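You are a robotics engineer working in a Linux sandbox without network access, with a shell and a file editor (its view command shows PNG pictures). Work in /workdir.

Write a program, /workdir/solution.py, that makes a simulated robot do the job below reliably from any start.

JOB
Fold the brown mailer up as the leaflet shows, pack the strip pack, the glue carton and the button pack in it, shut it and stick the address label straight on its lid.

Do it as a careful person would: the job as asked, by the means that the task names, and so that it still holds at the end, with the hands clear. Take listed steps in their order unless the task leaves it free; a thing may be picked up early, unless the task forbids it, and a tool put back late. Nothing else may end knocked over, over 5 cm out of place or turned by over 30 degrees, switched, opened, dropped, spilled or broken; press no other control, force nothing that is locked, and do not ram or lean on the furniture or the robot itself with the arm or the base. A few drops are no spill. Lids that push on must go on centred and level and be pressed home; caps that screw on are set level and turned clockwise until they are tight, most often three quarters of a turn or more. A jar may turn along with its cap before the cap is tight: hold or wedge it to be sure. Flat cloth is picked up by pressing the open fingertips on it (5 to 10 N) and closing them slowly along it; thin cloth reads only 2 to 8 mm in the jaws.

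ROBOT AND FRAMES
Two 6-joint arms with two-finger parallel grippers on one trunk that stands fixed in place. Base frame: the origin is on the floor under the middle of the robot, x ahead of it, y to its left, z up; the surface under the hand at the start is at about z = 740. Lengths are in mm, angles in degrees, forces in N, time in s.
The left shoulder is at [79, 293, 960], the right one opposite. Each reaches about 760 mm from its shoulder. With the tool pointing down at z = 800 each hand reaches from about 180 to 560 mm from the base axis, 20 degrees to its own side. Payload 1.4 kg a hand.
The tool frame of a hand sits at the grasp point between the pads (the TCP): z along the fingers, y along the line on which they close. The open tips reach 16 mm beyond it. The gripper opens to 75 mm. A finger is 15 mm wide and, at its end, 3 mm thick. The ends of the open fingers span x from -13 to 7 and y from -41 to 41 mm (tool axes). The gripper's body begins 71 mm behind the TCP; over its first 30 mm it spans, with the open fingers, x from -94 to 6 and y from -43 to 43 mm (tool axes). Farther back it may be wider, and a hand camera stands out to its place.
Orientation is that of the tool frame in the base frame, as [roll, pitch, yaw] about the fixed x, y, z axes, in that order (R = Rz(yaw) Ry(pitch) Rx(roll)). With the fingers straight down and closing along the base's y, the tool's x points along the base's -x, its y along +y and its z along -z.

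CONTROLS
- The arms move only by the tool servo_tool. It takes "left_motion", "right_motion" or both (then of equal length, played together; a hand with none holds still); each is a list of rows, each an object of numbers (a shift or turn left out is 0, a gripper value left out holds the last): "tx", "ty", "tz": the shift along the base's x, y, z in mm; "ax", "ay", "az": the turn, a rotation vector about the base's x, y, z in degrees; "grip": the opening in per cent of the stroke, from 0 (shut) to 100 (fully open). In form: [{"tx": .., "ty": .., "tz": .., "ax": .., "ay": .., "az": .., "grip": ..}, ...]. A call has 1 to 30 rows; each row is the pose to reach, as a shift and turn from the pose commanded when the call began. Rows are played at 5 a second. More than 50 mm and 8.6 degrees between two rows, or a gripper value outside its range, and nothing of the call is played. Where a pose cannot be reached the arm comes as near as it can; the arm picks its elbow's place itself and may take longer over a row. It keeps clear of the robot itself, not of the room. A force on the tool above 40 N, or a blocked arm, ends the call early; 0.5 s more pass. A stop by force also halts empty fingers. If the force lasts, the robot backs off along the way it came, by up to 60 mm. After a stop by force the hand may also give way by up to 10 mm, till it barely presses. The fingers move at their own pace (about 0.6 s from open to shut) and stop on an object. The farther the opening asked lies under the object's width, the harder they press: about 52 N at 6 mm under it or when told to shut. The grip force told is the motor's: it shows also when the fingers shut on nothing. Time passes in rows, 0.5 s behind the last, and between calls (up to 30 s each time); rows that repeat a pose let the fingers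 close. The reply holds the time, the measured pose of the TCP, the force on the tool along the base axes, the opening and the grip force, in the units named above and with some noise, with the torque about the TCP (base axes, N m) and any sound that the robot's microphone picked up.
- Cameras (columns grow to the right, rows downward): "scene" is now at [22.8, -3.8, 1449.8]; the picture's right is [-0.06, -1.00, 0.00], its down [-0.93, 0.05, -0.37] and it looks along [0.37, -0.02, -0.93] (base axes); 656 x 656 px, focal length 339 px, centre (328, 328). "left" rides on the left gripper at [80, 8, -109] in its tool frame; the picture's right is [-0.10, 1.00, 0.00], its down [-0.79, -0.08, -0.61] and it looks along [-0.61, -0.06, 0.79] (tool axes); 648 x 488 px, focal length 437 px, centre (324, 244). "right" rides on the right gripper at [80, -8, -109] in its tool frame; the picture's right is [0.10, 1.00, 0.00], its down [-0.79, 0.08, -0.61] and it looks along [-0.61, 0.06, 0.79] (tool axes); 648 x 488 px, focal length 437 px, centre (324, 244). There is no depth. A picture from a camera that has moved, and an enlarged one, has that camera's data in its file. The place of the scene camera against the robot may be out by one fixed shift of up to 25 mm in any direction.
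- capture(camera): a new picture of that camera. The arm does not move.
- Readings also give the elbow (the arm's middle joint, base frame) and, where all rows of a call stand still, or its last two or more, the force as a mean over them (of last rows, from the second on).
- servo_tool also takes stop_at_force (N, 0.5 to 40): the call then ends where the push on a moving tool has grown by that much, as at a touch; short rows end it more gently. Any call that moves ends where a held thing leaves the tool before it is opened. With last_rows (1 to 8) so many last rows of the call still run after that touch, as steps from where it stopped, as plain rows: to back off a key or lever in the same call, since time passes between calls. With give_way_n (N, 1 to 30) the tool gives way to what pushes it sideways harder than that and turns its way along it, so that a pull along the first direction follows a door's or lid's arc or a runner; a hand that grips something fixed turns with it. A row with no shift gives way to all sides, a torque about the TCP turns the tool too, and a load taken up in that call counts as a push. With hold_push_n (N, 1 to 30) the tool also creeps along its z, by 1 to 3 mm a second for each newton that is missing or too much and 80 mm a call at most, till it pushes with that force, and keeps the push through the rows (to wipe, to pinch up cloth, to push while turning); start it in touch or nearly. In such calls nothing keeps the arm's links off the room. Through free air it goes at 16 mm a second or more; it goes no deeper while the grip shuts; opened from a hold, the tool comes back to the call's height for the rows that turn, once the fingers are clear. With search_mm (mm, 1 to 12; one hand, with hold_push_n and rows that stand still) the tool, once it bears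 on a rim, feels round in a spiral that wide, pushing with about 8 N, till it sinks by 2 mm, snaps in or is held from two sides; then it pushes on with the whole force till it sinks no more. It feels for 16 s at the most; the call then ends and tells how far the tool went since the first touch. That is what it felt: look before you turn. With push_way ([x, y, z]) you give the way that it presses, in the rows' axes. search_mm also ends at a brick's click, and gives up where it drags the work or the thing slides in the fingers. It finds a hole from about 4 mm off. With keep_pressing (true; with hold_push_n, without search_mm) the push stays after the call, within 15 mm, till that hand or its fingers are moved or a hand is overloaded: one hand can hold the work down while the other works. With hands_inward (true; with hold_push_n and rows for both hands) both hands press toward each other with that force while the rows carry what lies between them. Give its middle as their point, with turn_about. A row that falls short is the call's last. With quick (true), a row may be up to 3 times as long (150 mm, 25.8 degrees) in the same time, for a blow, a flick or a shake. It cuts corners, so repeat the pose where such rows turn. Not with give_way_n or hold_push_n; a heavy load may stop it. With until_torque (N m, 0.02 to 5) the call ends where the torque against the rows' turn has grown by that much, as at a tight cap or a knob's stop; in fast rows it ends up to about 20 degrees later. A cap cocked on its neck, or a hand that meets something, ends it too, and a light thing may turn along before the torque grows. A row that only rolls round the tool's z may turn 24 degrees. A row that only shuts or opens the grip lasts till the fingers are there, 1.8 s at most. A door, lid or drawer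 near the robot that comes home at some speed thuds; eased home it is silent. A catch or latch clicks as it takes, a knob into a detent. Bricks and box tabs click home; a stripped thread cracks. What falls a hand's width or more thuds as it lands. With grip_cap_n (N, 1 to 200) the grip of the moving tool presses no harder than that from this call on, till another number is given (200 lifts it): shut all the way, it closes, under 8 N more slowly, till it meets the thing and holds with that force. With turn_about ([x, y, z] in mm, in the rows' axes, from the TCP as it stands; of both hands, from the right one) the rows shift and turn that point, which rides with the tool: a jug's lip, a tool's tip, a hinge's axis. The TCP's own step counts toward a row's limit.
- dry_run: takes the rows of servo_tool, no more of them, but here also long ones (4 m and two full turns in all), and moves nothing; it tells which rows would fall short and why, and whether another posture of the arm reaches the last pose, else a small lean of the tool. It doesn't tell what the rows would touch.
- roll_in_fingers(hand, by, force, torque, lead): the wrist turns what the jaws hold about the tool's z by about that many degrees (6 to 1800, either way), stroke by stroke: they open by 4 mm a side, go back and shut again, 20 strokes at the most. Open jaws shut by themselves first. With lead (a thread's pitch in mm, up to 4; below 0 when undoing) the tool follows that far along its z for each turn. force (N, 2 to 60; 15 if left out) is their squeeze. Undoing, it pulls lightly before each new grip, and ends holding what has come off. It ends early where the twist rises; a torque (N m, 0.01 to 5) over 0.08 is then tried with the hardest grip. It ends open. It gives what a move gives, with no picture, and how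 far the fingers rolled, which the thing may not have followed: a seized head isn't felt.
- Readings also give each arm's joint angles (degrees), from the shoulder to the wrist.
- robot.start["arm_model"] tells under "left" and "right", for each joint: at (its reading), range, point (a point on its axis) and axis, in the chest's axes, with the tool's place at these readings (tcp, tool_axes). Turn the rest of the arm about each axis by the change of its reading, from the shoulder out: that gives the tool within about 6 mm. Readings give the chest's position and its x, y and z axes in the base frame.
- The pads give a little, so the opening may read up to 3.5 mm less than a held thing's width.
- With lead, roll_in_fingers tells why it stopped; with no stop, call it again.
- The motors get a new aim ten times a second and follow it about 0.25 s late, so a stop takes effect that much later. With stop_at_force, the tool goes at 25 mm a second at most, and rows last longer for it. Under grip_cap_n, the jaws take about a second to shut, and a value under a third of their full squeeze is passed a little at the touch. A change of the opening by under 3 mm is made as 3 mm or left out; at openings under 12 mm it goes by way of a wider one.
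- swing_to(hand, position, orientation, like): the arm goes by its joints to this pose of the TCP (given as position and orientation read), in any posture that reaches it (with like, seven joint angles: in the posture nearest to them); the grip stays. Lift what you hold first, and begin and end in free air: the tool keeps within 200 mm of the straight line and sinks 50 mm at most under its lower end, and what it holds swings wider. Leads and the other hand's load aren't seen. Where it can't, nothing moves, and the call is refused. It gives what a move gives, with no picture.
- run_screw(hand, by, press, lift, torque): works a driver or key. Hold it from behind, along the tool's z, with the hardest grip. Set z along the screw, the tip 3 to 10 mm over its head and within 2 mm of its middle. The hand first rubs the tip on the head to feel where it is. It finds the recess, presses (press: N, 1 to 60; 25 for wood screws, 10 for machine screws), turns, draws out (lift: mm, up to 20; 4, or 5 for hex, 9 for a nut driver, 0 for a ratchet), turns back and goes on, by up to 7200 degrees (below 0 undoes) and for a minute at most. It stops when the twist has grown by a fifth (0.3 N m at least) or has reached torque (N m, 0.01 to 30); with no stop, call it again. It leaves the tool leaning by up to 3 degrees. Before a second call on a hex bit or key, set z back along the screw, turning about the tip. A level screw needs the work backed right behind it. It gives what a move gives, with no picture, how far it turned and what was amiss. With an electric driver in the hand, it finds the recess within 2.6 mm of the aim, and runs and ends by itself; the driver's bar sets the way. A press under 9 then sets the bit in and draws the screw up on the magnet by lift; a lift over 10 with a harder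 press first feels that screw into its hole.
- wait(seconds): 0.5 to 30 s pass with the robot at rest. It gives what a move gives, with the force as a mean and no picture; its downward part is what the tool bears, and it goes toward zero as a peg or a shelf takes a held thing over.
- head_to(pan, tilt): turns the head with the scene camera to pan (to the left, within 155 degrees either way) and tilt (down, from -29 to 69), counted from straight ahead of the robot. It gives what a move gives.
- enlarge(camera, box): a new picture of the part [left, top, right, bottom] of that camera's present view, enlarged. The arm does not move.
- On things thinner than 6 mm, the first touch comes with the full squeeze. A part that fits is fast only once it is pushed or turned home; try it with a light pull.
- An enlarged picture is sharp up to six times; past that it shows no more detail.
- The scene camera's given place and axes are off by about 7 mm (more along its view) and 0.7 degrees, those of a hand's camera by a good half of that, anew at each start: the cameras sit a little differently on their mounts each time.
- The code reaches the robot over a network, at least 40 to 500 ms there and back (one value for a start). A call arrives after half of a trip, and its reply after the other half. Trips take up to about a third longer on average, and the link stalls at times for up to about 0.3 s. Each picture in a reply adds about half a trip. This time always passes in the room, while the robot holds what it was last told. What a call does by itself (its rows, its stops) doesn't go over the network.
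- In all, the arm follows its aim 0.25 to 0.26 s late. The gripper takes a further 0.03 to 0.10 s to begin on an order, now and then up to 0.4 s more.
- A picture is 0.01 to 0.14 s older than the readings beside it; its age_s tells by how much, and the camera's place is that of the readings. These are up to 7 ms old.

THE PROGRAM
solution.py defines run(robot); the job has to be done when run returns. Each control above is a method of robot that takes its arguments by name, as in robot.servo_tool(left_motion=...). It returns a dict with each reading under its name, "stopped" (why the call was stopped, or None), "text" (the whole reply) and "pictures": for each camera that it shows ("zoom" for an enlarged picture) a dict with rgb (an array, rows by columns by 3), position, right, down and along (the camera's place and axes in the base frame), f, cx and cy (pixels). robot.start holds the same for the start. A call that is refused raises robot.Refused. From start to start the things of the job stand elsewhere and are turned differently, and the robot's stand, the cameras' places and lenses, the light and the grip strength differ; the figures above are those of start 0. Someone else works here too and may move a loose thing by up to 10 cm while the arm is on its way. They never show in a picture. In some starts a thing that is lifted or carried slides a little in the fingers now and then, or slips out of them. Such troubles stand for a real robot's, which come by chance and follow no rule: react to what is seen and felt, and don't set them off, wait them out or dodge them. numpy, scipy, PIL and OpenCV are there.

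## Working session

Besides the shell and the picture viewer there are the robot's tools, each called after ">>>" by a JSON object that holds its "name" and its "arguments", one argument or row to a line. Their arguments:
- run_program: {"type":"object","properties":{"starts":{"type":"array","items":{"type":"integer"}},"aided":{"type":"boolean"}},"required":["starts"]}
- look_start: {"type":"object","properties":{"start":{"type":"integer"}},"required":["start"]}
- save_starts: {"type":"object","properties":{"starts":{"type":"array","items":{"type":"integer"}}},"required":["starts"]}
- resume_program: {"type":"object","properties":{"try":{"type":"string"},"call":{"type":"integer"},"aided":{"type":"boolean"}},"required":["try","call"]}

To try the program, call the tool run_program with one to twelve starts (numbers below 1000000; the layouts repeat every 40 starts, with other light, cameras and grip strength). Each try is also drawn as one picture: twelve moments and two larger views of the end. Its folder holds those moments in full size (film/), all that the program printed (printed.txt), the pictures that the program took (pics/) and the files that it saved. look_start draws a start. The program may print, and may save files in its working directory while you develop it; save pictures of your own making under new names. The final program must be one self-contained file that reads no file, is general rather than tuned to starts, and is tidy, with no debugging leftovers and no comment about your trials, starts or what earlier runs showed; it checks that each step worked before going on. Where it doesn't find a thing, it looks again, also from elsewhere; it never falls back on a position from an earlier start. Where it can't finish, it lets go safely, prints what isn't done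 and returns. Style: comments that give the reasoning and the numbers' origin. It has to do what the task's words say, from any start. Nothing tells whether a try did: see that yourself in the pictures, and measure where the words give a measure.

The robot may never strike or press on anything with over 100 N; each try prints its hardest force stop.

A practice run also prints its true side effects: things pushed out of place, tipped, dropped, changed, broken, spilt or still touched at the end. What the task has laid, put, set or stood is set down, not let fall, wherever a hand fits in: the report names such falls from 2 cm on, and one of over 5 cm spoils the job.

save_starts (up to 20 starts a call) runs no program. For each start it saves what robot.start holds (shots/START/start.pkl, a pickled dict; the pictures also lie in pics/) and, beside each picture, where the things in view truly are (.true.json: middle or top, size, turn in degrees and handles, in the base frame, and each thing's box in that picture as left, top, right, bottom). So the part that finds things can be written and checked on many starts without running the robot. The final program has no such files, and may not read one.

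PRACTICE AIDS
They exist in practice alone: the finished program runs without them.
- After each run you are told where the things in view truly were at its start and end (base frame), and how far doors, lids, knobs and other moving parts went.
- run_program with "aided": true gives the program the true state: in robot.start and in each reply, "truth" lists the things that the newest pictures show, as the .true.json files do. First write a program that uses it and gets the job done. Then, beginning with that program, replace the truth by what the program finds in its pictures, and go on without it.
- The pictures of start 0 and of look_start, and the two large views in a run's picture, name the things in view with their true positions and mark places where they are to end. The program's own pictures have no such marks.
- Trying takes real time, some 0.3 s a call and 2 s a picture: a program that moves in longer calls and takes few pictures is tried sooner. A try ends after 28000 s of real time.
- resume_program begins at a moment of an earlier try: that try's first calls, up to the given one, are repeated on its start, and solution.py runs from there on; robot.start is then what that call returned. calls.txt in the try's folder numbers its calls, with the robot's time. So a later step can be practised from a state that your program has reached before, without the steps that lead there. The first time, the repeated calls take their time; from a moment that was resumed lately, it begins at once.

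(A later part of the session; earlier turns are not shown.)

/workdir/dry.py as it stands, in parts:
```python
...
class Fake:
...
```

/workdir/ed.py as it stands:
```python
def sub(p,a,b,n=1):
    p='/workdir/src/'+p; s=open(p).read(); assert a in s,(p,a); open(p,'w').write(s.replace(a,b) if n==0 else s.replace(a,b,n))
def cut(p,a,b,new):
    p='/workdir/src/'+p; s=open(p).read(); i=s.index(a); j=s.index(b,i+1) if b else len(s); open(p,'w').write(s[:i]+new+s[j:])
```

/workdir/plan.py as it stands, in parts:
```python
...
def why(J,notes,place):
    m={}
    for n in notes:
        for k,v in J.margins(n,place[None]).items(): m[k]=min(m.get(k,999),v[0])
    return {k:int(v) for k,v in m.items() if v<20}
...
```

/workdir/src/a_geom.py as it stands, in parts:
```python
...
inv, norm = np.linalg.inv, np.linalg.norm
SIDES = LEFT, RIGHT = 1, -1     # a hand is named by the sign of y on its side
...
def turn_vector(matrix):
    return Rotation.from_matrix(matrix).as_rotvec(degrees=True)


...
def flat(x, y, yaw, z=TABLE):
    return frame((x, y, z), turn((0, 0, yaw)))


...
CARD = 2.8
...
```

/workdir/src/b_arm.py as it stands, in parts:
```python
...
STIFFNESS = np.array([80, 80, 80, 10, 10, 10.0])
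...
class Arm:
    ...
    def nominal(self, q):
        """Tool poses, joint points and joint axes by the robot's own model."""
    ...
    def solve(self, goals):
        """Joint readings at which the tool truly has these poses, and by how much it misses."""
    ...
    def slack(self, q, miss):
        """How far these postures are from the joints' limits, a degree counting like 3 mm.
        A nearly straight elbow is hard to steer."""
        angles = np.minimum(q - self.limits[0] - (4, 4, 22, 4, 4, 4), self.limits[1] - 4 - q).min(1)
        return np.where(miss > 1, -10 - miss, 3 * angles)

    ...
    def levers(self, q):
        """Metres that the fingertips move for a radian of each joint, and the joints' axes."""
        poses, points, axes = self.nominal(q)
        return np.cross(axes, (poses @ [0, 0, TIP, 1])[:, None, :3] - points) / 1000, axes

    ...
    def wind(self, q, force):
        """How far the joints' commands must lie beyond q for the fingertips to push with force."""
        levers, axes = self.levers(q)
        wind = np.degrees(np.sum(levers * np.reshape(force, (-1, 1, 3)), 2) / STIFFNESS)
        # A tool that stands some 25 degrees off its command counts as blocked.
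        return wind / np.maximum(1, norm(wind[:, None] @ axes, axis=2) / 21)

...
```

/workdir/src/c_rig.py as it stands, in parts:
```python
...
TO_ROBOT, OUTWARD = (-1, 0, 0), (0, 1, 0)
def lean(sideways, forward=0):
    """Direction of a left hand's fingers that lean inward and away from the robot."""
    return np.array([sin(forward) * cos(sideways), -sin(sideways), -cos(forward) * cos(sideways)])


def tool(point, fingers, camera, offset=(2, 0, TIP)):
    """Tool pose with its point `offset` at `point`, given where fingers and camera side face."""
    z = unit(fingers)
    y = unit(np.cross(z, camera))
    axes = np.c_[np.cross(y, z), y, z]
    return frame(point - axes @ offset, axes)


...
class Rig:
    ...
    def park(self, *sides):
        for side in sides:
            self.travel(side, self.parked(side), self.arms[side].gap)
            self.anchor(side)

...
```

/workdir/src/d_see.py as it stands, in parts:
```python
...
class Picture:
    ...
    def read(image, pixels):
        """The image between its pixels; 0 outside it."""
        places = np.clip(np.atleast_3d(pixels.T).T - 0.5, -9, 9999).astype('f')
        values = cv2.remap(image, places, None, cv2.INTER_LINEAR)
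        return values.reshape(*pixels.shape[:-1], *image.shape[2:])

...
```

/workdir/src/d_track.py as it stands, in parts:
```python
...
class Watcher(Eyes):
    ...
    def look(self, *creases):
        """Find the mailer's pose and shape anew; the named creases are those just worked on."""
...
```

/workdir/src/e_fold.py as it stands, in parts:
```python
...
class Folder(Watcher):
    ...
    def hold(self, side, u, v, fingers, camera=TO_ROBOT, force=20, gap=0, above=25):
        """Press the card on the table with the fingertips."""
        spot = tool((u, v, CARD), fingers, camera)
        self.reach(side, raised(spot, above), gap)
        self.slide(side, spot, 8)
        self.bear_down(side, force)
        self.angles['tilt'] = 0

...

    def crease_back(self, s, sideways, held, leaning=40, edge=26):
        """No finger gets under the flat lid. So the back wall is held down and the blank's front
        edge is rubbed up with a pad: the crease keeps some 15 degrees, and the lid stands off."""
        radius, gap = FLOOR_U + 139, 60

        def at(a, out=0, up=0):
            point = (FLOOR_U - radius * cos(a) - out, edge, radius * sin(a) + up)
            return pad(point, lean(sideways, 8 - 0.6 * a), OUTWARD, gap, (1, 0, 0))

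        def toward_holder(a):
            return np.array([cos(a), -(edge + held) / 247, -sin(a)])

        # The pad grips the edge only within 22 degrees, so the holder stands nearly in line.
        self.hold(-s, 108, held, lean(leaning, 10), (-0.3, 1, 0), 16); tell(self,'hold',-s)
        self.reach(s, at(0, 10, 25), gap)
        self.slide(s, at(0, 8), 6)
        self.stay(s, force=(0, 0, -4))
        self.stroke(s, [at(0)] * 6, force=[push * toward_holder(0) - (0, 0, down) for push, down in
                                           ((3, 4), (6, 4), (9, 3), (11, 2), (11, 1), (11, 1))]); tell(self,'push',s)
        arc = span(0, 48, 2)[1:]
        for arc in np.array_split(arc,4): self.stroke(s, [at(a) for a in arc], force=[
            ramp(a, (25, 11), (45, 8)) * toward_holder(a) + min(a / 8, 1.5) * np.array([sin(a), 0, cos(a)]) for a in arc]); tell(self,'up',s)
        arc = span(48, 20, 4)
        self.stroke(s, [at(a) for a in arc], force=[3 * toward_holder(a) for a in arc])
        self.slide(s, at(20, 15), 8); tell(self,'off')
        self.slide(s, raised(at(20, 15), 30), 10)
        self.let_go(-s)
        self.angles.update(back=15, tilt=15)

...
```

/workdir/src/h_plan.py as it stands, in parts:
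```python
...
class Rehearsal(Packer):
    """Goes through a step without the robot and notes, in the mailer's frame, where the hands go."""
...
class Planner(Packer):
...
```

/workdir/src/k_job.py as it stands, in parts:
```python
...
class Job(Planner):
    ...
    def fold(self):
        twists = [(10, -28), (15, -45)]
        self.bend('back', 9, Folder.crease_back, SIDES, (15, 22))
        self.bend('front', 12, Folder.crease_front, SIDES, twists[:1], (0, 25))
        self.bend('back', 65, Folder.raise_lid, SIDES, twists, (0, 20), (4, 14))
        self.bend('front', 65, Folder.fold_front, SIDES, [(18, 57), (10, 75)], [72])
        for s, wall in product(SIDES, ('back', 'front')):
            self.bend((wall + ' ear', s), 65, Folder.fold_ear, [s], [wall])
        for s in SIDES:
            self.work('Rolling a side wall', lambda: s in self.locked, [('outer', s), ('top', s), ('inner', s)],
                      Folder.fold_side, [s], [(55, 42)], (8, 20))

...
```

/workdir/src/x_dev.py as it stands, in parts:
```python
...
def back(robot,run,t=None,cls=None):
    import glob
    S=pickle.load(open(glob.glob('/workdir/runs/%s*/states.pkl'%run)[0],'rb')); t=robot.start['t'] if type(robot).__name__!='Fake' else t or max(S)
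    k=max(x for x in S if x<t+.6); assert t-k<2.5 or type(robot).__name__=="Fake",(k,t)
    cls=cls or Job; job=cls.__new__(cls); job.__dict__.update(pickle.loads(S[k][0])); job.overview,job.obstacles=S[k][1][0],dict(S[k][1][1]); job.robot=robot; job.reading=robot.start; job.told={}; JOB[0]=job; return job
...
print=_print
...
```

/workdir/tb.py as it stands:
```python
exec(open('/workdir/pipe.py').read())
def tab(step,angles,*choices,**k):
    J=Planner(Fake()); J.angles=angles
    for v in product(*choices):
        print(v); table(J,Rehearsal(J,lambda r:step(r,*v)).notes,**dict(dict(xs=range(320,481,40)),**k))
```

```bash
cd /workdir; cat src/f_pack.py; cat pipe.py; cat tl.py
```

```text
# ---------------------------------------------------------------- packing and labelling

PACK_HEIGHT = 16
# Length and width; the place in the box (u, v) and the way the hand's camera faces there.
PACKS = {'strip pack': (125, 36, (31, 0), 90), 'glue carton': (92, 30, (-11, 27), 90),
         'button pack': (56, 42, (-22, -52), 180)}
LABEL_PLACE = flat(1, -20, 0, LID_TOP)      # as the leaflet has it, beside the print on the lid


def pack_colour(name, rgb):
    """Where a picture, scaled so that the card is 1, 1, 1, has this pack's colour."""
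    red, green, blue = np.moveaxis(rgb + 0.05, 2, 0)
    mask = {'strip pack': (blue > 1) & (blue > 1.22 * red) & (blue < 1.75 * red),
            'glue carton': (blue > 1.75 * red) & (blue > 0.55),
            'button pack': (green > 1.6 * blue) & (red > 0.7)}[name]
    return mask.astype('f')


def over(yaw, tilt, roll):
    """The hand with its fingertips at the origin and its camera toward yaw, tilted about the
    jaws' length and rolled about the line on which they close."""
    return frame(axes=turn((0, 0, yaw)) @ turn((tilt, 0, 0)) @ turn((0, roll, 0))) @ tool((0, 0, 0), (0, 0, -1), (1, 0, 0))


def hovering(grasp):
    """From here the hand's camera sees all of what it is to take."""
    return grasp @ frame((22, 0, -95))


class Packer(Folder):

    stuck = LABEL_PLACE     # where on the mailer the label is

    def spot_pack(self, name, picture, near, reach):
        """Look for a pack in this picture, and note where it lies."""
        outline, z = rectangle(*PACKS[name][:2]), near[2, 3]
        mask = pack_colour(name, picture.rgb / self.cards[picture.camera])
        for _ in range(2):
            # Closing takes away the print on the pack. Some of its sides show too.
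            colour = cv2.morphologyEx(picture.from_above(mask, z + PACK_HEIGHT * 0.85), cv2.MORPH_CLOSE, np.ones((3, 3)))
            score = (2 * colour - 1) * picture.from_above(picture.clear, z + PACK_HEIGHT)
            score[(self.obstacles['leaflet'][0] < 10) | (self.obstacles['feeder'][0] < 30)] = -1
            pose, fit = match(score, [outline], range(0, 180, 3), near, reach, 8)
            z = (BOARD_TOP if on_map(self.obstacles['board'][0], pose[:2, 3]) == 0 else
                 TABLE + CARD * np.all(np.abs(carry(inv(self.box), pose[:3, 3])[:2]) < (FLOOR_U, FLOOR_V)))
        # At least half of the pack must show.
        inside = footprint(pose, outline)
        found = fit > 0.35 and np.mean(score[inside] > 0) > 0.5
        if found:
            self.packs[name] = raised(pose, z - TABLE)
        return found

    def search_pack(self, name):
        for move in (self.step_aside, self.park):
            move(*SIDES)
            if self.spot_pack(name, self.picture(), flat(480, 250, 0, BOARD_TOP), 460):
                return
        raise Failed(f'the {name} is nowhere to be seen')

    def packed(self, name):
        """Whether the pack lies on the box's floor, clear of where wings and tuck flap come down."""
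        room = carry(self.box, [(u, v, z) for u, v in rectangle(190, 270) for z in (0, 80)])
        if not self.spot_pack(name, self.picture(around=room), raised(self.box, CARD), 110):
            return False
        u, v, _ = carry(inv(self.box) @ self.packs[name], at_height(rectangle(*PACKS[name][:2]), 0)).T
        print('   packed',name,np.array([u.min(),u.max(),v.min(),v.max()])); told(self,name)
        return u.min() > -60 and u.max() < 72 and np.abs(v).max() < 84

    def grasp(self, name):
        """The best way for the left hand to take a pack: the pack's frame turned to the hand's
        camera, its length and width in that frame, and the hand's tilt and roll."""
        arm, size = self.arms[LEFT], PACKS[name][:2]
        options = np.array(list(product(range(0, 360, 90 if size[0] < 60 else 180), range(-16, 17, 8), range(-15, 46, 5))))
        poses = np.array([self.packs[name] @ over(*option) for option in options])
        gap = size[0 if size[0] < 60 else 1] + 19
        spare = np.full(len(options), 25.0)
        for there in (raised(poses, 8), hovering(poses)):
            postures, miss = arm.solve(there)
            room = self.room(LEFT, postures, gap)
            centres, radii = arm.balls(postures, gap)
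            others = [(slab_distance(pose, rectangle(*PACKS[other][:2]), PACK_HEIGHT, centres) - radii).min(1) + 15
                      for other, pose in self.packs.items() if other != name]
            spare = np.min([spare, arm.slack(postures, miss), room['plate'] - 18, room['leaflet'], room['feeder'],
                            room['mailer'] + 15, *others], 0)
        yaw, tilt, roll = options.T
        # An upright hand grips deepest; the jaws have little to spare across a pack's length.
        best = np.argmax(spare - np.abs(tilt) / 2 - np.abs(roll - 18) / 5 - 6 * (yaw % 180 > 0))
        self.expect(spare[best] > -10, f'the {name} is out of reach')
        return (self.packs[name] @ flat(0, 0, yaw[best], 0), size[::-1 if yaw[best] % 180 else 1], tilt[best], roll[best])

    def pick(self, name):
        """Take a pack by its sides and lift it; the arm's load then has its corners."""
        for _ in range(4):
            lying, (length, width), tilt, roll = self.grasp(name)
            gap, believed = min(width + 30, 75), self.packs[name]
            self.travel(LEFT, hovering(lying @ over(0, tilt, roll)), gap)
            self.stay(LEFT, rows=2)
            if not self.spot_pack(name, self.picture(LEFT), believed, 120):
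                self.search_pack(name)
            elif norm((self.packs[name] - believed)[:3, 3]) < 25 and abs(sin(yaw_of(inv(believed) @ self.packs[name]))) < 0.25:
                break
        else:
            raise Failed(f'the {name} does not lie where it was seen')
        found = inv(lying) @ self.packs[name]
        lying = lying @ flat(*found[:2, 3], (yaw_of(found) + 45) % 90 - 45, found[2, 3])
        # The lower fingertip rests on the ground, and the hand sinks as the jaws close.
        grip = lying @ over(0, tilt, roll)
        self.line(LEFT, raised(grip, 45), 16)
        self.line(LEFT, raised(grip, 30), 6); tell(self,'over pack',LEFT)
        grip = self.settle(LEFT) @ grip
        self.line(LEFT, raised(grip, abs(sin(tilt)) * width / 2 - 3), 8); tell(self,'at pack',LEFT)
        self.squeeze(LEFT, 40, 7); tell(self,'gripped %.1f'%self.gap(LEFT),LEFT)
        self.expect(abs(self.gap(LEFT) - width) < 7, f'the {name} is not between the fingers')
        along = carry(inv(lying) @ self.actual(LEFT), (2, 0, TIP))[0]
        corners = [(x - along, y, z) for x, y in rectangle(length, width) for z in (0, PACK_HEIGHT)]
        self.arms[LEFT].load = carry(inv(over(0, 0, roll)), corners)
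        self.line(LEFT, raised(grip, 40), 8); tell(self,'lifted %.1f %.0fN'%(self.gap(LEFT),self.reading['left_grasp_force']),LEFT)
        self.line(LEFT, raised(grip, 100) if lying[2, 3] < BOARD_TOP else backed(raised(grip, 40), 50)); tell(self,'lifted %.1f %.0fN'%(self.gap(LEFT),self.reading['left_grasp_force']),LEFT)

    def holds_pack(self):
        if self.gap(LEFT) < 10:
            self.arms[LEFT].load = NOTHING
        return len(self.arms[LEFT].load) > 0

    def set_down(self, side, place, hand):
        """Lower the load on to this place until it or a fingertip touches, and let go."""
        arm, width = self.arms[side], self.gap(side)
        points = carry(hand, [*arm.load, (2, width / 2, TIP), (2, -width / 2, TIP)])
        pose = place @ frame((*-points[:8, :2].mean(0), -points[:, 2].min())) @ hand
        self.travel(side, raised(pose, 100), 0); tell(self,'above %.1f'%self.gap(side),side)
        self.expect(self.holds_pack(), 'the pack has slipped out of the fingers')
        self.line(side, raised(pose, 45), 12)
        self.line(side, raised(pose, 30), 6); tell(self,'low %.1f'%self.gap(side),side)
        pose = self.settle(side) @ pose
        self.line(side, raised(pose, -3), 6); tell(self,'down %.1f'%self.gap(side),side)
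        self.expect(self.actual(side)[2, 3] < pose[2, 3] + 22, 'the pack has caught on something')
        arm.load = NOTHING
        self.stay(side, gap=self.gap(side) + 9, rows=3)
        self.line(side, raised(pose, 95), 12); tell(self,'off',side)

    def put_in(self, name, tilt, roll):
        """The hand leans away from the nearest wall."""
        *_, (u, v), yaw = PACKS[name]
        if not self.holds_pack():
            self.pick(name)
        self.set_down(LEFT, self.box @ frame((u, v, CARD)), over(yaw, tilt, roll))

    def whiteness(self, picture):
        """1 on the label and -1 on the dark feeder, with the label's print taken out."""
        size = int(9 * picture.focal / norm(picture.pose[:3, 3] - self.label[:3, 3])) | 1
        blue = cv2.morphologyEx(picture.rgb[..., 2], cv2.MORPH_CLOSE, np.ones((size, size)))
        return np.clip(3 * blue / self.cards[picture.camera][2] - 3.3, -1, 1)

    def spot_label(self, picture, z, near=None, reach=np.inf):
        """The label's pose at this height as the picture shows it, or None."""
        white = self.whiteness(picture)
        score = picture.from_above(white, z) * picture.from_above(picture.clear, z)
        start, fit = match(score, [LABEL], range(-90, 90, 4), near, reach, 8)
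        if fit < 0.5:
            return None
        pose = start = raised(start, z - TABLE)
        points, normals = (at_height(part, 0) for part in along_edges(LABEL, 3))
        for reach in (8, 4):
            pixels, across, steep = picture.steps(white, carry(pose, points), normals @ pose[:3, :3].T, reach)

            def misses(change):
                off = picture.project(carry(start @ flat(*change, 0), points)) - pixels
                return np.r_[np.sum(off * across, 1)[steep > 0.3], change / 5]

            pose = start @ flat(*least_squares(misses, np.zeros(3), loss='cauchy').x, 0)
        return pose

    def take_label(self):
        """Pinch the end that hangs over the feeder's edge, and peel the label off upward."""
        def grip():
            return self.label @ tool((-37, 0, 0), lean(0, 45), OUTWARD)

        for _ in range(4):
            self.travel(RIGHT, raised(backed(grip(), 50), 45), 34)
            self.stay(RIGHT, rows=2)
            seen = self.spot_label(self.picture(RIGHT), FEEDER_TOP, self.label, 120)
            if seen is None:
                self.step_aside(RIGHT)
                self.find_label(self.picture())
                continue
            moved = rows_needed(seen, self.label, 25, 15) > 1
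            self.note_label(seen)
            if not moved:
                break
        else:
            raise Failed('the label was not found on its feeder')
        self.line(RIGHT, backed(grip(), 35), 10)
        self.settle(RIGHT); tell(self,'before',RIGHT)
        self.line(RIGHT, frame((self.pose(RIGHT) - self.actual(RIGHT))[:3, 3]) @ grip(), 6); tell(self,'at label',RIGHT)
        self.squeeze(RIGHT, 200); tell(self,'gripped %.2f'%self.gap(RIGHT),RIGHT)
        # It hangs on along the fingers.
        self.arms[RIGHT].load = at_height(rectangle(62, 20), TIP + 75)
        self.line(RIGHT, raised(grip(), 30), 4)
        self.line(RIGHT, raised(grip(), 110), 12); tell(self,'lifted',RIGHT)

    def lay_label(self):
        """The hanging end touches the lid first and sticks. The held end is lowered about it,
        and the opened fingers are drawn out from under it."""
        place = self.box @ LABEL_PLACE

        def at(a):
            radius = 81 + a / 11
            return place @ tool((43 - radius * cos(a), 0, radius * sin(a)), lean(0, 48), OUTWARD)

        if not len(self.arms[RIGHT].load):
            self.take_label()
        self.travel(RIGHT, raised(at(55), 45), 0)
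        self.line(RIGHT, raised(at(55), 25), 8)
        self.settle(RIGHT); tell(self,'above',RIGHT)
        self.line(RIGHT, at(55), 5); tell(self,'touch',RIGHT)
        self.follow(RIGHT, [at(a) for a in span(55, 7, 4)]); tell(self,'low',RIGHT)
        self.stay(RIGHT, gap=12, rows=3)
        self.arms[RIGHT].load = NOTHING
        self.line(RIGHT, frame(place[:3, :3] @ (-30, 0, 4)) @ at(7), 4); tell(self,'out',RIGHT)
        self.line(RIGHT, raised(self.pose(RIGHT), 40))

    def press_label(self, s, forward):
        """Both fingertips press it on, row by row from the end that stuck first."""
        def at(u, height=0):
            return self.box @ self.stuck @ tool((u, 0, height), lean(0, forward), TO_ROBOT)

        self.travel(s, at(42, 40), 36)
        for u in span(42, -42, 17):
            self.line(s, at(u, 12), 10)
            self.line(s, at(u), 6, force=(0, 0, -6)); tell(self,'pressed',s)
            self.line(s, at(u, 12), 10)
        self.line(s, at(-42, 60))
__name__='x'; exec(open('/workdir/plan.py').read())
W=pickle.load(open('worlds.pkl','rb'))
def world(k,cls=None):
    w=W[k]; J=(cls or Planner)(Fake()); J.box=w['box']; J.board=w["board"]; J.label=w["label"]; J.packs={n:pickle.load(open("packs.pkl","rb"))[k][n.split()[0]] for n in PACKS}
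    J.keep_clear('board',footprint(w['board'],BOARD),766); J.keep_clear('feeder',footprint(w['label']@frame((33,0,0)),FEEDER)|footprint(w['label'],LABEL),815)
    J.keep_clear('leaflet',(GRID[...,0]>w['foot'])&(abs(GRID[...,1]-w['ly'][1]+205)<205)|(GRID[...,0]>900),1140); return J
if sys.argv[0]=='pipe.py':
  for k in map(int,sys.argv[2:]):
    J=world(k); out=[]; t=time.time()
    for name,step,*ch in PLAN[slice(*map(int,sys.argv[1].split(':')))] :
        L=ways(step,*ch); way,route=J.choose(L); v=list(product(*ch))[L.index(way)]
        if route: J.box=route[-1]
        out.append('%s%s %s%s'%(name[:7],'LR'[v[0]<0],J.why[-1],'@%d,%d,%d'%(*J.box[:2,3],yaw_of(J.box)) if route else ''))
        R=Rehearsal(J,way)
        if J.why[-1]<0: out[-1]+=str({k:v for k,v in why(J,R.notes,J.box).items() if v<0})
        J.angles=R.angles
    print(k,'%.0fs'%(time.time()-t),' | '.join(out),flush=True)
import sys,glob
# tl.py RUN_startS [t0 t1]: summary lines, or all lines between two times
import re
L=open(glob.glob('/workdir/runs/%s/tell.txt'%sys.argv[1])[0]).read().split('\n')
if len(sys.argv)==2: print('\n'.join(l[:150] for l in L if not re.match(r'\d|   spots|   leg|  !!',l)))
else:
    t=0
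    for l in L:
        m=re.match(r'[ =!]*(\d+)',l); t=int(m[1]) if m else t
        if int(sys.argv[2])<=t<=int(sys.argv[3]): print(l[:140])
```

```bash
cd /workdir; cat > /tmp/q.py <<'E'
exec(open('/workdir/tb.py').read())
tab(Folder.crease_back, {}, [1],[8],[-26,-5,15],[30,45])
E
time python3 /tmp/q.py
```

```text
(1, 8, -26, 30)Traceback (most recent call last):
  File "/tmp/q.py", line 2, in <module>
    tab(Folder.crease_back, {}, [1],[8],[-26,-5,15],[30,45])
    ~~~^^^^^^^^^^^^^^^^^^^^^^^^^^^^^^^^^^^^^^^^^^^^^^^^^^^^^
  File "<string>", line 5, in tab
  File "<string>", line 1836, in __init__
  File "<string>", line 5, in <lambda>
TypeError: Folder.crease_back() takes 3 positional arguments but 5 were given

real	0m1.491s
user	0m1.389s
sys	0m0.219s
```

```bash
cd /workdir; cat plan.py | head -40; cat mk.sh; sh mk.sh f1; time python3 /tmp/q.py
```

```text
exec(open('/workdir/dry.py').read())
import time
def A(**k):
    a={}
    for n,v in k.items():
        if n in('front','back','lid','tuck'): a[n]=v
        elif n=='ears': a.update({(w+' ear',s):v for w in('front','back') for s in(1,-1)})
        elif n=='rolled':
            for s in v: a.update({('outer',s):90,('top',s):81,('inner',s):99})
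        elif n=='wings':
            for s in v: a[('wing',s)]=100
    return a
UP=dict(front=86,back=86,ears=85); BOX=dict(front=88,back=88,ears=90,rolled=(1,-1))
def chain(j,s,u=-34):
    j.hold(-s,-25,40,lean(15,16),TO_ROBOT,20); j.lift_chain(s,u); j.angles['top',s]=25; j.angles['inner',s]=0; j.raise_side(s); j.roll(s)
def chain2(j,s,u=-30):
    j.take_wall(-s); j.stay(-s,force=(0,0,-18)); j.lift_chain(s,u); j.angles['top',s]=25; j.angles['inner',s]=0; j.raise_side(s); j.roll(s)
def wing(j,s): j.take_wall(-s,35,-30); j.stay(-s,force=(0,0,-18)); j.fold_wing(s)
STEPS={'crease_back':(lambda j:j.crease_back(1),{}),'raise_lid':(lambda j:j.raise_lid(1),A(back=13)),'front':(lambda j:j.fold_front(1),A(back=86,front=14)),
'bear':(lambda j:j.fold_ear(1,'back'),A(front=80,back=80)),'fear':(lambda j:j.fold_ear(1,'front'),A(front=80,back=75)),
'sfront':(lambda j:(j.hold(-1,-25,40,lean(15,16),TO_ROBOT,20),j.straighten(1,'front')),A(front=70,back=70,ears=83)),
'sback':(lambda j:(j.hold(-1,-25,40,lean(15,16),TO_ROBOT,20),j.straighten(1,'back')),A(front=82,back=70,ears=83)),
'chain':(lambda j:chain(j,1),A(**UP)),'chain2':(lambda j:chain2(j,1),A(**UP,rolled=(-1,))),'wing':(lambda j:wing(j,1),A(**BOX)),
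'tuck':(lambda j:j.fold_tuck(1),A(**BOX,wings=(1,-1))),'shut':(lambda j:j.shut(1),A(**BOX,wings=(1,-1),tuck=42))}
def why(J,notes,place):
    m={}
    for n in notes:
        for k,v in J.margins(n,place[None]).items(): m[k]=min(m.get(k,999),v[0])
    return {k:int(v) for k,v in m.items() if v<20}
def table(J,notes,xs=range(300,461,20),ys=range(200,-201,-50),ps=range(-30,31,10)):
    P=np.array([flat(x,y,p) for x in xs[::-1] for p in ps for y in ys]); t=time.time(); S=J.spare(notes,P).reshape(len(xs),len(ps),len(ys))
    print('    '+' '.join(('%d'%p).center(len(ys)) for p in ps),len(notes),'%.1fs'%(time.time()-t),'best %d'%S.max(),P[S.argmax()][:2,3],yaw_of(P[S.argmax()]).round(),why(J,notes,P[S.argmax()]))
    for x,r in zip(xs[::-1],S):
        if r.max()>-10: print(x,'|'.join(''.join(' ' if v<=-10 else '.' if v<0 else str(min(9,int(v/5))) for v in q) for q in r))
if __name__=='__main__':
    J=Planner(Fake())
    for n in sys.argv[1:] or STEPS:
        f,a=STEPS[n]; J.angles=a; print(n); table(J,Rehearsal(J,f).notes)
cd /workdir; cat src/[a-w]_*.py src/x_dev.py dev/$1.py > solution.py
(1, 8, -26, 30)
(1, 8, -26, 45)
400 .        |.        | .       |         |         |         |         
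360 0..      |....     |...      |         |         |         |         
(1, 8, -5, 30)
(1, 8, -5, 45)
400 .        |.        |00.      | ..      |         |         |         
360 0..      |....     |....     |0..      | .       |         |         
(1, 8, 15, 30)
(1, 8, 15, 45)
400 .        |.        |00.      | 11.     |  ..     |         |         
360 000      |....     |....     |0000.    | 0..     |  .      |         
real	0m14.889s
user	0m14.734s
sys	0m0.312s
```

```bash
cd /workdir; sed -i 's/    print(.    .+/    print(" "+/' plan.py; cat > /tmp/q.py <<'E'
exec(open('/workdir/tb.py').read())
J=Planner(Fake()); J.angles={}
for v in product([1],[8,15],[-26,0,26],[20,30,40,50]):
    R=Rehearsal(J,lambda r:Folder.crease_back(r,*v))
    print(v,why(J,R.notes,flat(390,0,0)),why(J,R.notes,flat(390,60,-10)))
E
time python3 /tmp/q.py; grep -n "def table" -A5 plan.py | cut -c1-200
```

```text
(1, 8, -26, 20) {'joints': -21, 'arm': -60, 'commanded arm': -74} {'joints': -13, 'arm': -42, 'commanded arm': -83}
(1, 8, -26, 30) {'joints': -21, 'arm': -35, 'commanded arm': -78} {'joints': -13, 'arm': -19, 'commanded arm': -71}
(1, 8, -26, 40) {'joints': -21, 'arm': -17, 'commanded arm': -50} {'joints': -13, 'arm': -6, 'commanded arm': -32}
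(1, 8, -26, 50) {'joints': -21, 'arm': 0, 'commanded arm': -16} {'joints': -13, 'arm': 16, 'commanded arm': 1}
(1, 8, 0, 20) {'joints': -21, 'arm': -46, 'commanded arm': -75} {'joints': -13, 'arm': -34, 'commanded arm': -75}
(1, 8, 0, 30) {'joints': -21, 'arm': -16, 'commanded arm': -64} {'joints': -13, 'arm': -4, 'commanded arm': -51}
(1, 8, 0, 40) {'joints': -21, 'arm': -1, 'commanded arm': -32} {'joints': -13, 'arm': 11, 'commanded arm': -14}
(1, 8, 0, 50) {'joints': -21, 'arm': 19, 'commanded arm': 0} {'joints': -13, 'commanded arm': 17}
(1, 8, 26, 20) {'joints': -21, 'arm': -27, 'commanded arm': -74} {'joints': -13, 'arm': -17, 'commanded arm': -67}
(1, 8, 26, 30) {'joints': -21, 'arm': 0, 'commanded arm': -47} {'joints': -13, 'arm': 10, 'commanded arm': -31}
(1, 8, 26, 40) {'joints': -21, 'arm': 18, 'commanded arm': -14} {'joints': -13, 'commanded arm': 3}
(1, 8, 26, 50) {'joints': -21, 'commanded arm': 16} {'joints': -13}
(1, 15, -26, 20) {'joints': 14, 'arm': -41, 'commanded arm': -80} {'joints': 5, 'arm': -32, 'commanded arm': -75}
(1, 15, -26, 30) {'joints': 14, 'arm': -22, 'commanded arm': -70} {'joints': 5, 'arm': -13, 'commanded arm': -57}
(1, 15, -26, 40) {'joints': 14, 'arm': -8, 'commanded arm': -36} {'joints': 5, 'arm': 0, 'commanded arm': -19}
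(1, 15, -26, 50) {'joints': 14, 'arm': 14, 'commanded arm': -3} {'joints': 5, 'commanded arm': 14}
(1, 15, 0, 20) {'joints': 14, 'arm': -25, 'commanded arm': -79} {'joints': 5, 'arm': -16, 'commanded arm': -76}
(1, 15, 0, 30) {'joints': 14, 'arm': -6, 'commanded arm': -50} {'joints': 5, 'arm': -1, 'commanded arm': -38}
(1, 15, 0, 40) {'joints': 14, 'arm': 10, 'commanded arm': -18} {'joints': 5, 'commanded arm': -2}
(1, 15, 0, 50) {'joints': 14, 'commanded arm': 12} {'joints': 5}
(1, 15, 26, 20) {'joints': 14, 'arm': -7, 'commanded arm': -64} {'joints': 5, 'arm': 0, 'commanded arm': -57}
(1, 15, 26, 30) {'joints': 14, 'arm': 9, 'commanded arm': -31} {'joints': 5, 'arm': 16, 'commanded arm': -18}
(1, 15, 26, 40) {'joints': 14, 'commanded arm': 0} {'joints': 5, 'commanded arm': 15}
(1, 15, 26, 50) {'joints': 14} {'joints': 5}
30:def table(J,notes,xs=range(300,461,20),ys=range(200,-201,-50),ps=range(-30,31,10)):
31-    P=np.array([flat(x,y,p) for x in xs[::-1] for p in ps for y in ys]); t=time.time(); S=J.spare(notes,P).reshape(len(xs),len(ps),len(ys))
32-    print(" "+' '.join(('%d'%p).center(len(ys)) for p in ps),len(notes),'%.1fs'%(time.time()-t),'best %d'%S.max(),P[S.argmax()][:2,3],yaw_of(P[S.argmax()]).round(),why(J,notes,P[S.argmax()]))
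33-    for x,r in zip(xs[::-1],S):
34-        if r.max()>-10: print(x,'|'.join(''.join(' ' if v<=-10 else '.' if v<0 else str(min(9,int(v/5))) for v in q) for q in r))
35-if __name__=='__main__':
real	0m32.113s
user	0m32.123s
sys	0m0.149s
```

```bash
cd /workdir; cat > /tmp/e.py <<'E'
exec(open('/workdir/ed.py').read())
sub('e_fold.py',"def crease_back(self, s, sideways, held, leaning=40, edge=26):","def crease_back(self, s, sideways, held, leaning=48, forward=10, edge=26):")
sub('e_fold.py',"self.hold(-s, 108, held, lean(leaning, 10), (-0.3, 1, 0), 16)","self.hold(-s, 108, held, lean(leaning, forward), TO_ROBOT, 16)")
E
python3 /tmp/e.py; sh mk.sh f1; cat > /tmp/q.py <<'E'
exec(open('/workdir/tb.py').read())
J=Planner(Fake()); J.angles={}
for v in product([1],[15],[-26,0],[35,48],[0,20]):
    R=Rehearsal(J,lambda r:Folder.crease_back(r,*v))
    print(v,why(J,R.notes,flat(390,0,0)),why(J,R.notes,flat(390,60,-10)))
tab(Folder.crease_back, {}, [1],[12,18],[-10],[48],[15])
E
time python3 /tmp/q.py
```

```text
(1, 15, -26, 35, 0) {'joints': 14, 'commanded arm': -5} {'joints': 5, 'commanded arm': 14}
(1, 15, -26, 35, 20) {'joints': 14, 'arm': 13, 'commanded arm': -4} {'joints': 5, 'commanded arm': 2}
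(1, 15, -26, 48, 0) {'joints': 14} {'joints': 5}
(1, 15, -26, 48, 20) {'joints': 14, 'commanded arm': 16} {'joints': 5, 'commanded arm': 16}
(1, 15, 0, 35, 0) {'joints': 14, 'commanded arm': 11} {'joints': 5}
(1, 15, 0, 35, 20) {'joints': 14, 'commanded arm': 9} {'joints': 5, 'commanded arm': 9}
(1, 15, 0, 48, 0) {'joints': 14} {'joints': 5}
(1, 15, 0, 48, 20) {'joints': 14} {'joints': 5}
(1, 12, -10, 48, 15)
400          |.        |000      | 221.    |  553.   |    1.   |         
360  0.      |....     |.....    |......   | 000000  |  ....   |         
(1, 18, -10, 48, 15)
440          |         |         |  0.     |    2    |         |         
400          |         |0010     | 34430   |  66650  |    42.  |         
360  .       |.....    |......   |.......  | 000000  |         |         
real	0m18.601s
user	0m18.526s
sys	0m0.244s
```

```bash
cd /workdir; cat > /tmp/e.py <<'E'
exec(open('/workdir/ed.py').read())
sub('e_fold.py',"def crease_back(self, s, sideways, held, leaning=48, forward=10, edge=26):","def crease_back(self, s, sideways, held, edge=26):")
sub('e_fold.py',"self.hold(-s, 108, held, lean(leaning, forward), TO_ROBOT, 16)","self.hold(-s, 108, held, lean(48, 8), TO_ROBOT, 16)")
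sub('k_job.py',"Folder.crease_back, SIDES, (15, 22))","Folder.crease_back, SIDES, (12, 18), [-22])")
E
python3 /tmp/e.py; cat > dev/r2.py <<'E'
def trial(robot):
    job=back(robot,'092_start66'); s=-1
    job.crease_back(s,18,-22); print('\n'.join(TELL)); job.park(*SIDES); job.look('back')
E
sh mk.sh r2
```

```text
(no output)
```

>>> {"name": "resume_program", "arguments": {
  "try": "092_start66",
  "call": 93,
  "aided": true
}}

```text
start 66: the program ran to its end; ended at 222 s after 7 calls; force stops 0; side effects: ml box front is still touched; ml box back is still touched; picture: runs/096_start66/film.png
truly, at the start (base frame, mm): brown mailer middle [402.0, -27.0, 741.0], turned -82.0 degrees; strip pack middle [499.0, 483.0, 757.0], turned -48.0 degrees; brown mailer inside top [406.0, -26.0, 743.0], turned -82.0 degrees; glue carton middle [443.0, 433.0, 757.0], turned -48.0 degrees; button pack middle [387.0, 383.0, 757.0], turned -48.0 degrees; address label middle [453.0, -378.0, 815.0], turned -56.0 degrees; label feeder middle [480.0, -359.0, 777.0], turned -56.0 degrees; brown mailer right inner wall middle [434.0, -249.0, 741.0], turned to 0.0 degrees (shut 90.0, open 0.0); brown mailer right front ear middle [321.0, -175.0, 741.0], turned to -0.0 degrees (shut 90.0, open 0.0); brown mailer right wall top middle [429.0, -210.0, 741.0], turned to 0.0 degrees (shut 90.0, open 0.0); brown mailer right outer wall middle [423.0, -170.0, 741.0], turned to 0.0 degrees (shut 90.0, open 0.0); order picking board middle [443.0, 433.0, 744.0], turned -48.0 degrees; brown mailer right back ear middle [522.0, -146.0, 741.0], turned to 0.0 degrees (shut 90.0, open 0.0); brown mailer front wall middle [301.0, -41.0, 741.0], turned to 0.0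 degrees (shut 90.0, open 0.0); brown mailer left inner wall middle [371.0, 195.0, 741.0], turned to 0.0 degrees (shut 90.0, open 0.0)
truly, at the end (base frame, mm): brown mailer middle [404.0, 0.0, 742.0], turned -91.0 degrees; strip pack middle [499.0, 483.0, 757.0], turned -48.0 degrees; brown mailer inside top [408.0, 0.0, 743.0], turned -91.0 degrees; glue carton middle [443.0, 433.0, 757.0], turned -48.0 degrees; button pack middle [387.0, 383.0, 757.0], turned -48.0 degrees; brown mailer back wall middle [508.0, -1.0, 741.0], turned to 0.0 degrees (shut 90.0, open 0.0); brown mailer front wall middle [302.0, 1.0, 742.0], turned to -0.0 degrees (shut 90.0, open 0.0); brown mailer lid middle [609.0, -2.0, 742.0], turned to 0.0 degrees (shut 90.0, open 0.0); brown mailer right front ear middle [302.0, -134.0, 742.0], turned to 0.0 degrees (shut 90.0, open 0.0); brown mailer right back ear middle [505.0, -136.0, 742.0], turned to 0.0 degrees (shut 90.0, open 0.0); brown mailer left back ear middle [507.0, 135.0, 742.0], turned to 0.1 degrees (shut 90.0, open 0.0); brown mailer right lid wing middle [609.0, -126.0, 742.0], turned to 0.0 degrees (shut 90.0, open 0.0); brown mailer right outer wall middle [403.0, -145.0, 742.0], turned to 0.0 degrees (shut 90.0, open 0.0); brown mailer left front ear middle [304.0, 136.0, 742.0], turned to 0.1 degrees (shut 90.0, open 0.0); brown mailer left lid wing middle [611.0, 123.0, 742.0], turned to 0.0 degrees (shut 90.0, open 0.0); brown mailer left outer wall middle [406.0, 145.0, 742.0], turned to 0.1 degrees (shut 90.0, open 0.0)
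truly, parts that move: brown mailer right inner wall turns from 90 (shut) to 0 (open) degrees: 0 at the start, 0 to 0 on the way, -0 at the end; brown mailer right front ear turns from 90 (shut) to 0 (open) degrees: -0 at the start, -0 to -0 on the way, 0 at the end; brown mailer right wall top turns from 90 (shut) to 0 (open) degrees: 0 at the start, 0 to 0.3 on the way, 0.3 at the end; brown mailer right outer wall turns from 90 (shut) to 0 (open) degrees: 0 at the start, 0 to 0 on the way, 0 at the end; brown mailer right back ear turns from 90 (shut) to 0 (open) degrees: 0 at the start, 0 to 0 on the way, 0 at the end; brown mailer front wall turns from 90 (shut) to 0 (open) degrees: 0 at the start, 0 to 0.1 on the way, -0 at the end; brown mailer left inner wall turns from 90 (shut) to 0 (open) degrees: 0 at the start, 0 to 0 on the way, -0 at the end; brown mailer left wall top turns from 90 (shut) to 0 (open) degrees: 0.5 at the start, 0.5 to 0.5 on the way, 0.5 at the end
FAILED Failed('an arm was stopped on its way') [2271, 1180, 1127, 479, 2196, 437, 2203, 472]
stopped in row 6 (left hand): the arm was blocked; the commanded pose is now the measured one ['left_force: [3.3, -0.7, 0.8]', 'left_joint angles: [21.2, 71.4, 0.0, 60.4, 23.2, 45.9, 31.7]', 'right_force: [-0.7, 1.0, 1.8]', 'right_joint angles: [51.9, 27.1, 0.0, 125.9, 5.9, 85.1, -36.3]', "left joints allow a turn about the tool's z of: [150.0, -80.0]", "right joints allow a turn about the tool's z of: [160.0, -80.0]", 'stops so far: 1', 'stopped in row 6 (left hand): the arm was blocked; the commanded pose is now the measured one']
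cpu 2 mem 144
```

```bash
cd /workdir; cat runs/096_start66/tell.txt; echo; tail -8 runs/096_start66/calls.txt | cut -c1-600
```

```text
213 hold [-3.6 -3.3  0.4] F22 box[403.9   0.4  -0.5   0. ]
  !! 222.3 stopped in row 6 (left hand): the arm was blocked; the commanded pose is now the measured one
FAILED Failed('an arm was stopped on its way') [2271, 1180, 1127, 479, 2196, 437, 2203, 472]
stopped in row 6 (left hand): the arm was blocked; the commanded pose is now the measured one ['left_force: [3.3, -0.7, 0.8]', 'left_joint angles: [21.2, 71.4, 0.0, 60.4, 23.2, 45.9, 31.7]', 'right_force: [-0.7, 1.0, 1.8]', 'right_joint angles: [51.9, 27.1, 0.0, 125.9, 5.9, 85.1, -36.3]', "left joints allow a turn about the tool's z of: [150.0, -80.0]", "right joints allow a turn about the tool's z of: [160.0, -80.0]", 'stops so far: 1', 'stopped in row 6 (left hand): the arm was blocked; the commanded pose is now the measured one']
93 205.8 s enlarge
94 210.0 s servo_tool
95 211.5 s servo_tool
96 212.8 s servo_tool
97 217.3 s servo_tool
98 218.9 s servo_tool
99 219.9 s servo_tool
100 222.3 s servo_tool
```

View /workdir/runs/096_start66/film.png

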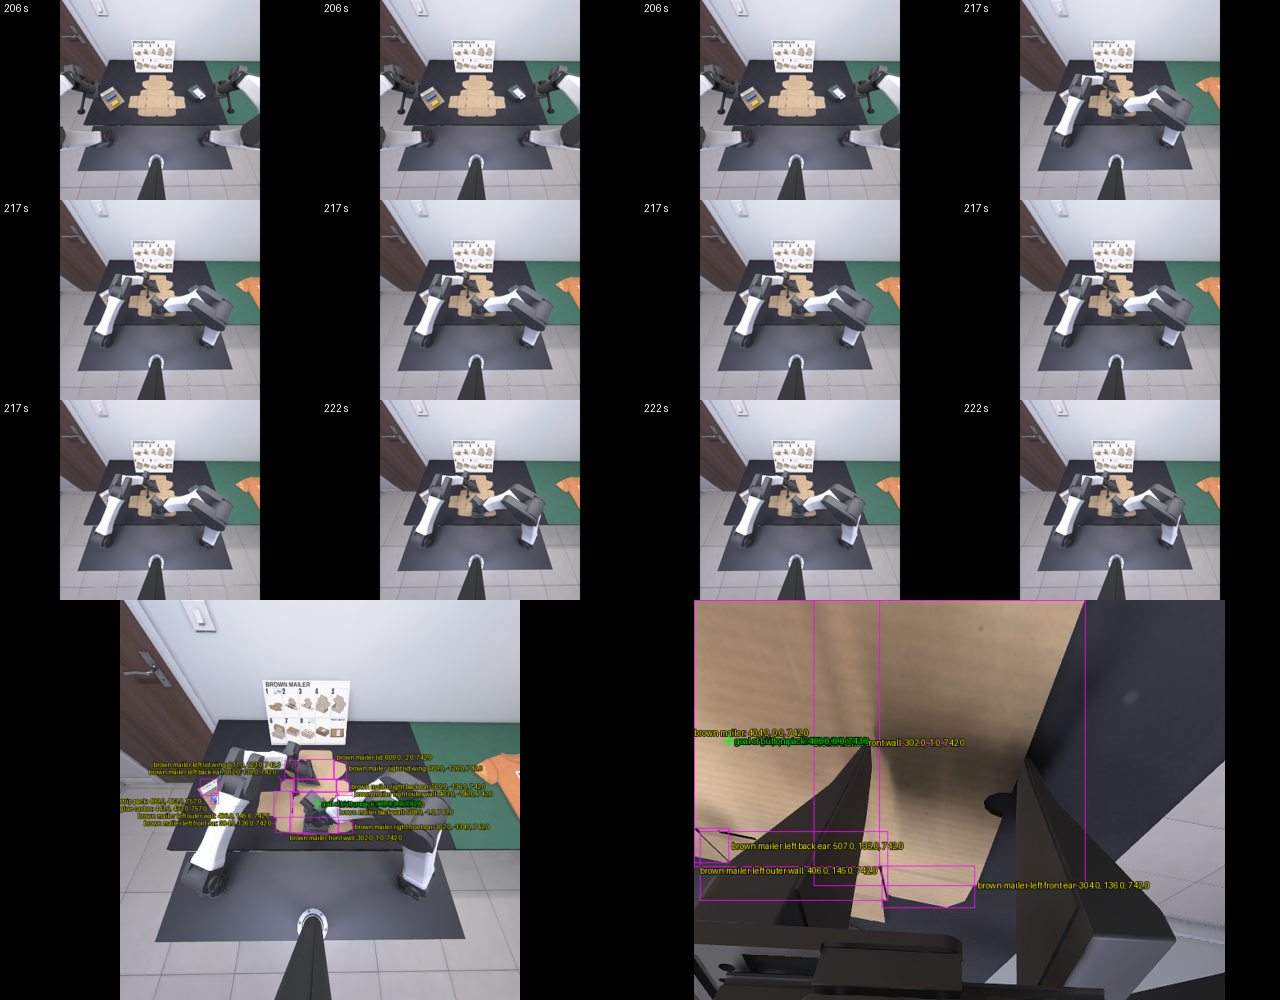

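```bash
cd /workdir; cat rp.py; cat > /tmp/q.py <<'E'
exec(open('/workdir/tb.py').read())
J=back(Fake(),'096_start66',220)
a=J.arms[1]; q=a.aim; print(q)
def show(q,F):
    w=a.wind(q,np.array(F,float))[0]; P0,P1=a.nominal([q,q+w])[0]
    print(F,w,'pos',(P1-P0)[:3,3],norm((P1-P0)[:3,3]).round(),'rot',norm(turn_vector(P1[:3,:3]@P0[:3,:3].T)).round(1))
for F in ((0,0,-16),(-6.3,0,-16),(-7.7,0,-16)): show(q,F)
for l,c,f,v in (((30,16),TO_ROBOT,24,35),((30,10),(-.3,1,0),21,35),((30,10),(-.3,1,0),16,35),((26,10),(.1,1,0),19,57),((52,10),TO_ROBOT,20,101),((15,16),TO_ROBOT,18,40)):
    q=a.solve([flat(400,0,0)@tool((108,v,CARD),lean(*l),c)])[0][0]; print(l); show(q,(0,0,-f)); show(q,(-6.3,0,-f))
E
python3 /tmp/q.py
```

```text
__name__='x'; import sys; exec(open('/workdir/pipe.py').read())
def at(run,t):
    J=back(Fake(),run,t); J.actual=J.pose; J.gap=lambda s:3; J.look=lambda *a:None; return J
[21.1 71.  60.9 23.4 48.1 30.7]
(0, 0, -16) [ 0.   5.9  3.1  4.3 11.5 -3. ] pos [-40.3  43.4 -88.6] 107.0 rot 16.5
(-6.3, 0, -16) [ 1.4  6.7  4.3 10.4  7.8 -2.8] pos [-81.9  38.5 -89.6] 127.0 rot 21.2
(-7.7, 0, -16) [ 1.6  6.4  4.2 11.   6.5 -2.6] pos [-84.4  34.9 -84.8] 125.0 rot 21.2
(30, 16)
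(0, 0, -24) [ 0.   7.8  4.3  7.  10.3 -2.7] pos [-73.9  59.4 -91.5] 132.0 rot 21.2
(-6.3, 0, -24) [ 0.8  6.4  4.2 10.4  5.4 -2. ] pos [-86.9  43.2 -74.1] 122.0 rot 21.1
(30, 10)
(0, 0, -21) [ 0.   7.6  4.2  6.9  4.6 -0.1] pos [-74.9  52.  -80.2] 121.0 rot 19.3
(-6.3, 0, -21) [ 0.9  6.   4.  10.6  0.9  1. ] pos [-89.3  39.4 -64.6] 117.0 rot 21.0
(30, 10)
(0, 0, -16) [ 0.   5.8  3.2  5.3  3.5 -0. ] pos [-55.9  39.  -63.9] 93.0 rot 14.7
(-6.3, 0, -16) [ 1.   5.5  3.9 11.1  0.1  1.2] pos [-90.3  36.1 -60.4] 114.0 rot 21.0
(26, 10)
(0, 0, -19) [0.  6.7 3.8 7.3 2.  0.9] pos [-75.3  44.  -70.8] 112.0 rot 18.3
(-6.3, 0, -19) [ 0.8  5.5  3.9 11.1 -0.9  1.8] pos [-91.7  36.1 -60.3] 116.0 rot 21.0
(52, 10)
(0, 0, -20) [ 0.   6.5  3.   0.6 16.4 -4. ] pos [-40.6  40.4 -93.8] 110.0 rot 18.2
(-6.3, 0, -20) [ 0.9  7.2  4.3  6.9 14.  -3.8] pos [-78.6  33.3 -92.6] 126.0 rot 21.3
(15, 16)
(0, 0, -18) [ 0.   6.4  3.5  4.3  4.  -1.1] pos [-55.8  40.  -68.3] 97.0 rot 14.7
(-6.3, 0, -18) [ 1.   6.2  4.2 10.6  0.7 -0.9] pos [-90.8  38.1 -63. ] 117.0 rot 21.0
```

```bash
cd /workdir; cat > /tmp/q.py <<'E'
exec(open('/workdir/tb.py').read())
J=back(Fake(),'096_start66',220)
a=J.arms[1]; print(a.drag)
def show(q,F):
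    lv,ax=a.levers(q); w=np.degrees(lv[0]@np.array(F,float)/STIFFNESS); P0,P1=a.nominal([q,q+w])[0]
    return '%s rot %.1f'%(w.round(),norm(turn_vector(P1[:3,:3]@P0[:3,:3].T)))
for l in product((35,42,48),(-15,-5,5)):
    q,m=a.solve([flat(400,0,0)@tool((108,-22,CARD),lean(*l),TO_ROBOT)]); print(l,q[0].round(),a.slack(q,m),show(q[0],(0,0,-16)),show(q[0],(-6,0,-16)))
E
python3 /tmp/q.py; grep -l "blocked" runs/*/tell.txt runs/*/printed.txt 2>/dev/null | head -20
```

```text
[ 1.  1. -1. -1. -1.  1.]
(35, -15) [23. 81. 35. 62. 53. 19.] [-51.7] [ 0.  5.  2. -3. 11. -2.] rot 11.9 [ 1.  6.  3.  4.  9. -2.] rot 15.7
(35, -5) [24. 84. 27. 60. 56. 24.] [-22.] [ 0.  6.  3. -0. 10. -2.] rot 12.9 [ 1.  7.  4.  7.  8. -2.] rot 18.1
(35, 5) [24. 73. 48. 41. 60. 28.] [71.8] [ 0.  6.  3.  3.  9. -2.] rot 14.6 [ 1.  7.  4. 10.  6. -2.] rot 21.1
(42, -15) [22. 82. 35. 58. 46. 19.] [-40.7] [ 0.  6.  3. -2. 12. -3.] rot 13.3 [ 1.  6.  4.  4. 11. -3.] rot 16.6
(42, -5) [22. 93. 13. 63. 50. 23.] [-33.9] [ 0.  6.  3.  0. 12. -3.] rot 14.1 [ 1.  7.  4.  7.  9. -3.] rot 18.5
(42, 5) [23. 72. 54. 33. 53. 29.] [89.6] [ 0.  6.  3.  3. 11. -3.] rot 15.6 [ 1.  7.  4. 10.  8. -3.] rot 21.3
(48, -15) [21. 84. 35. 54. 41. 19.] [-31.7] [ 0.  6.  3. -1. 13. -3.] rot 14.3 [ 1.  7.  4.  5. 11. -3.] rot 17.3
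(48, -5) [21. 85. 32. 49. 44. 24.] [24.8] [ 0.  6.  3.  1. 13. -3.] rot 15.0 [ 1.  7.  4.  7. 10. -3.] rot 18.9
(48, 5) [21. 73. 58. 27. 48. 30.] [100.6] [ 0.  6.  3.  4. 12. -3.] rot 16.2 [ 1.  7.  4. 10.  9. -3.] rot 21.2
runs/071_start36/tell.txt
runs/073_start10/tell.txt
runs/073_start36/tell.txt
runs/092_start43/tell.txt
runs/092_start47/tell.txt
runs/092_start64/tell.txt
runs/096_start66/tell.txt
runs/029_start36/printed.txt
runs/032_start36/printed.txt
runs/071_start36/printed.txt
runs/096_start66/printed.txt
```

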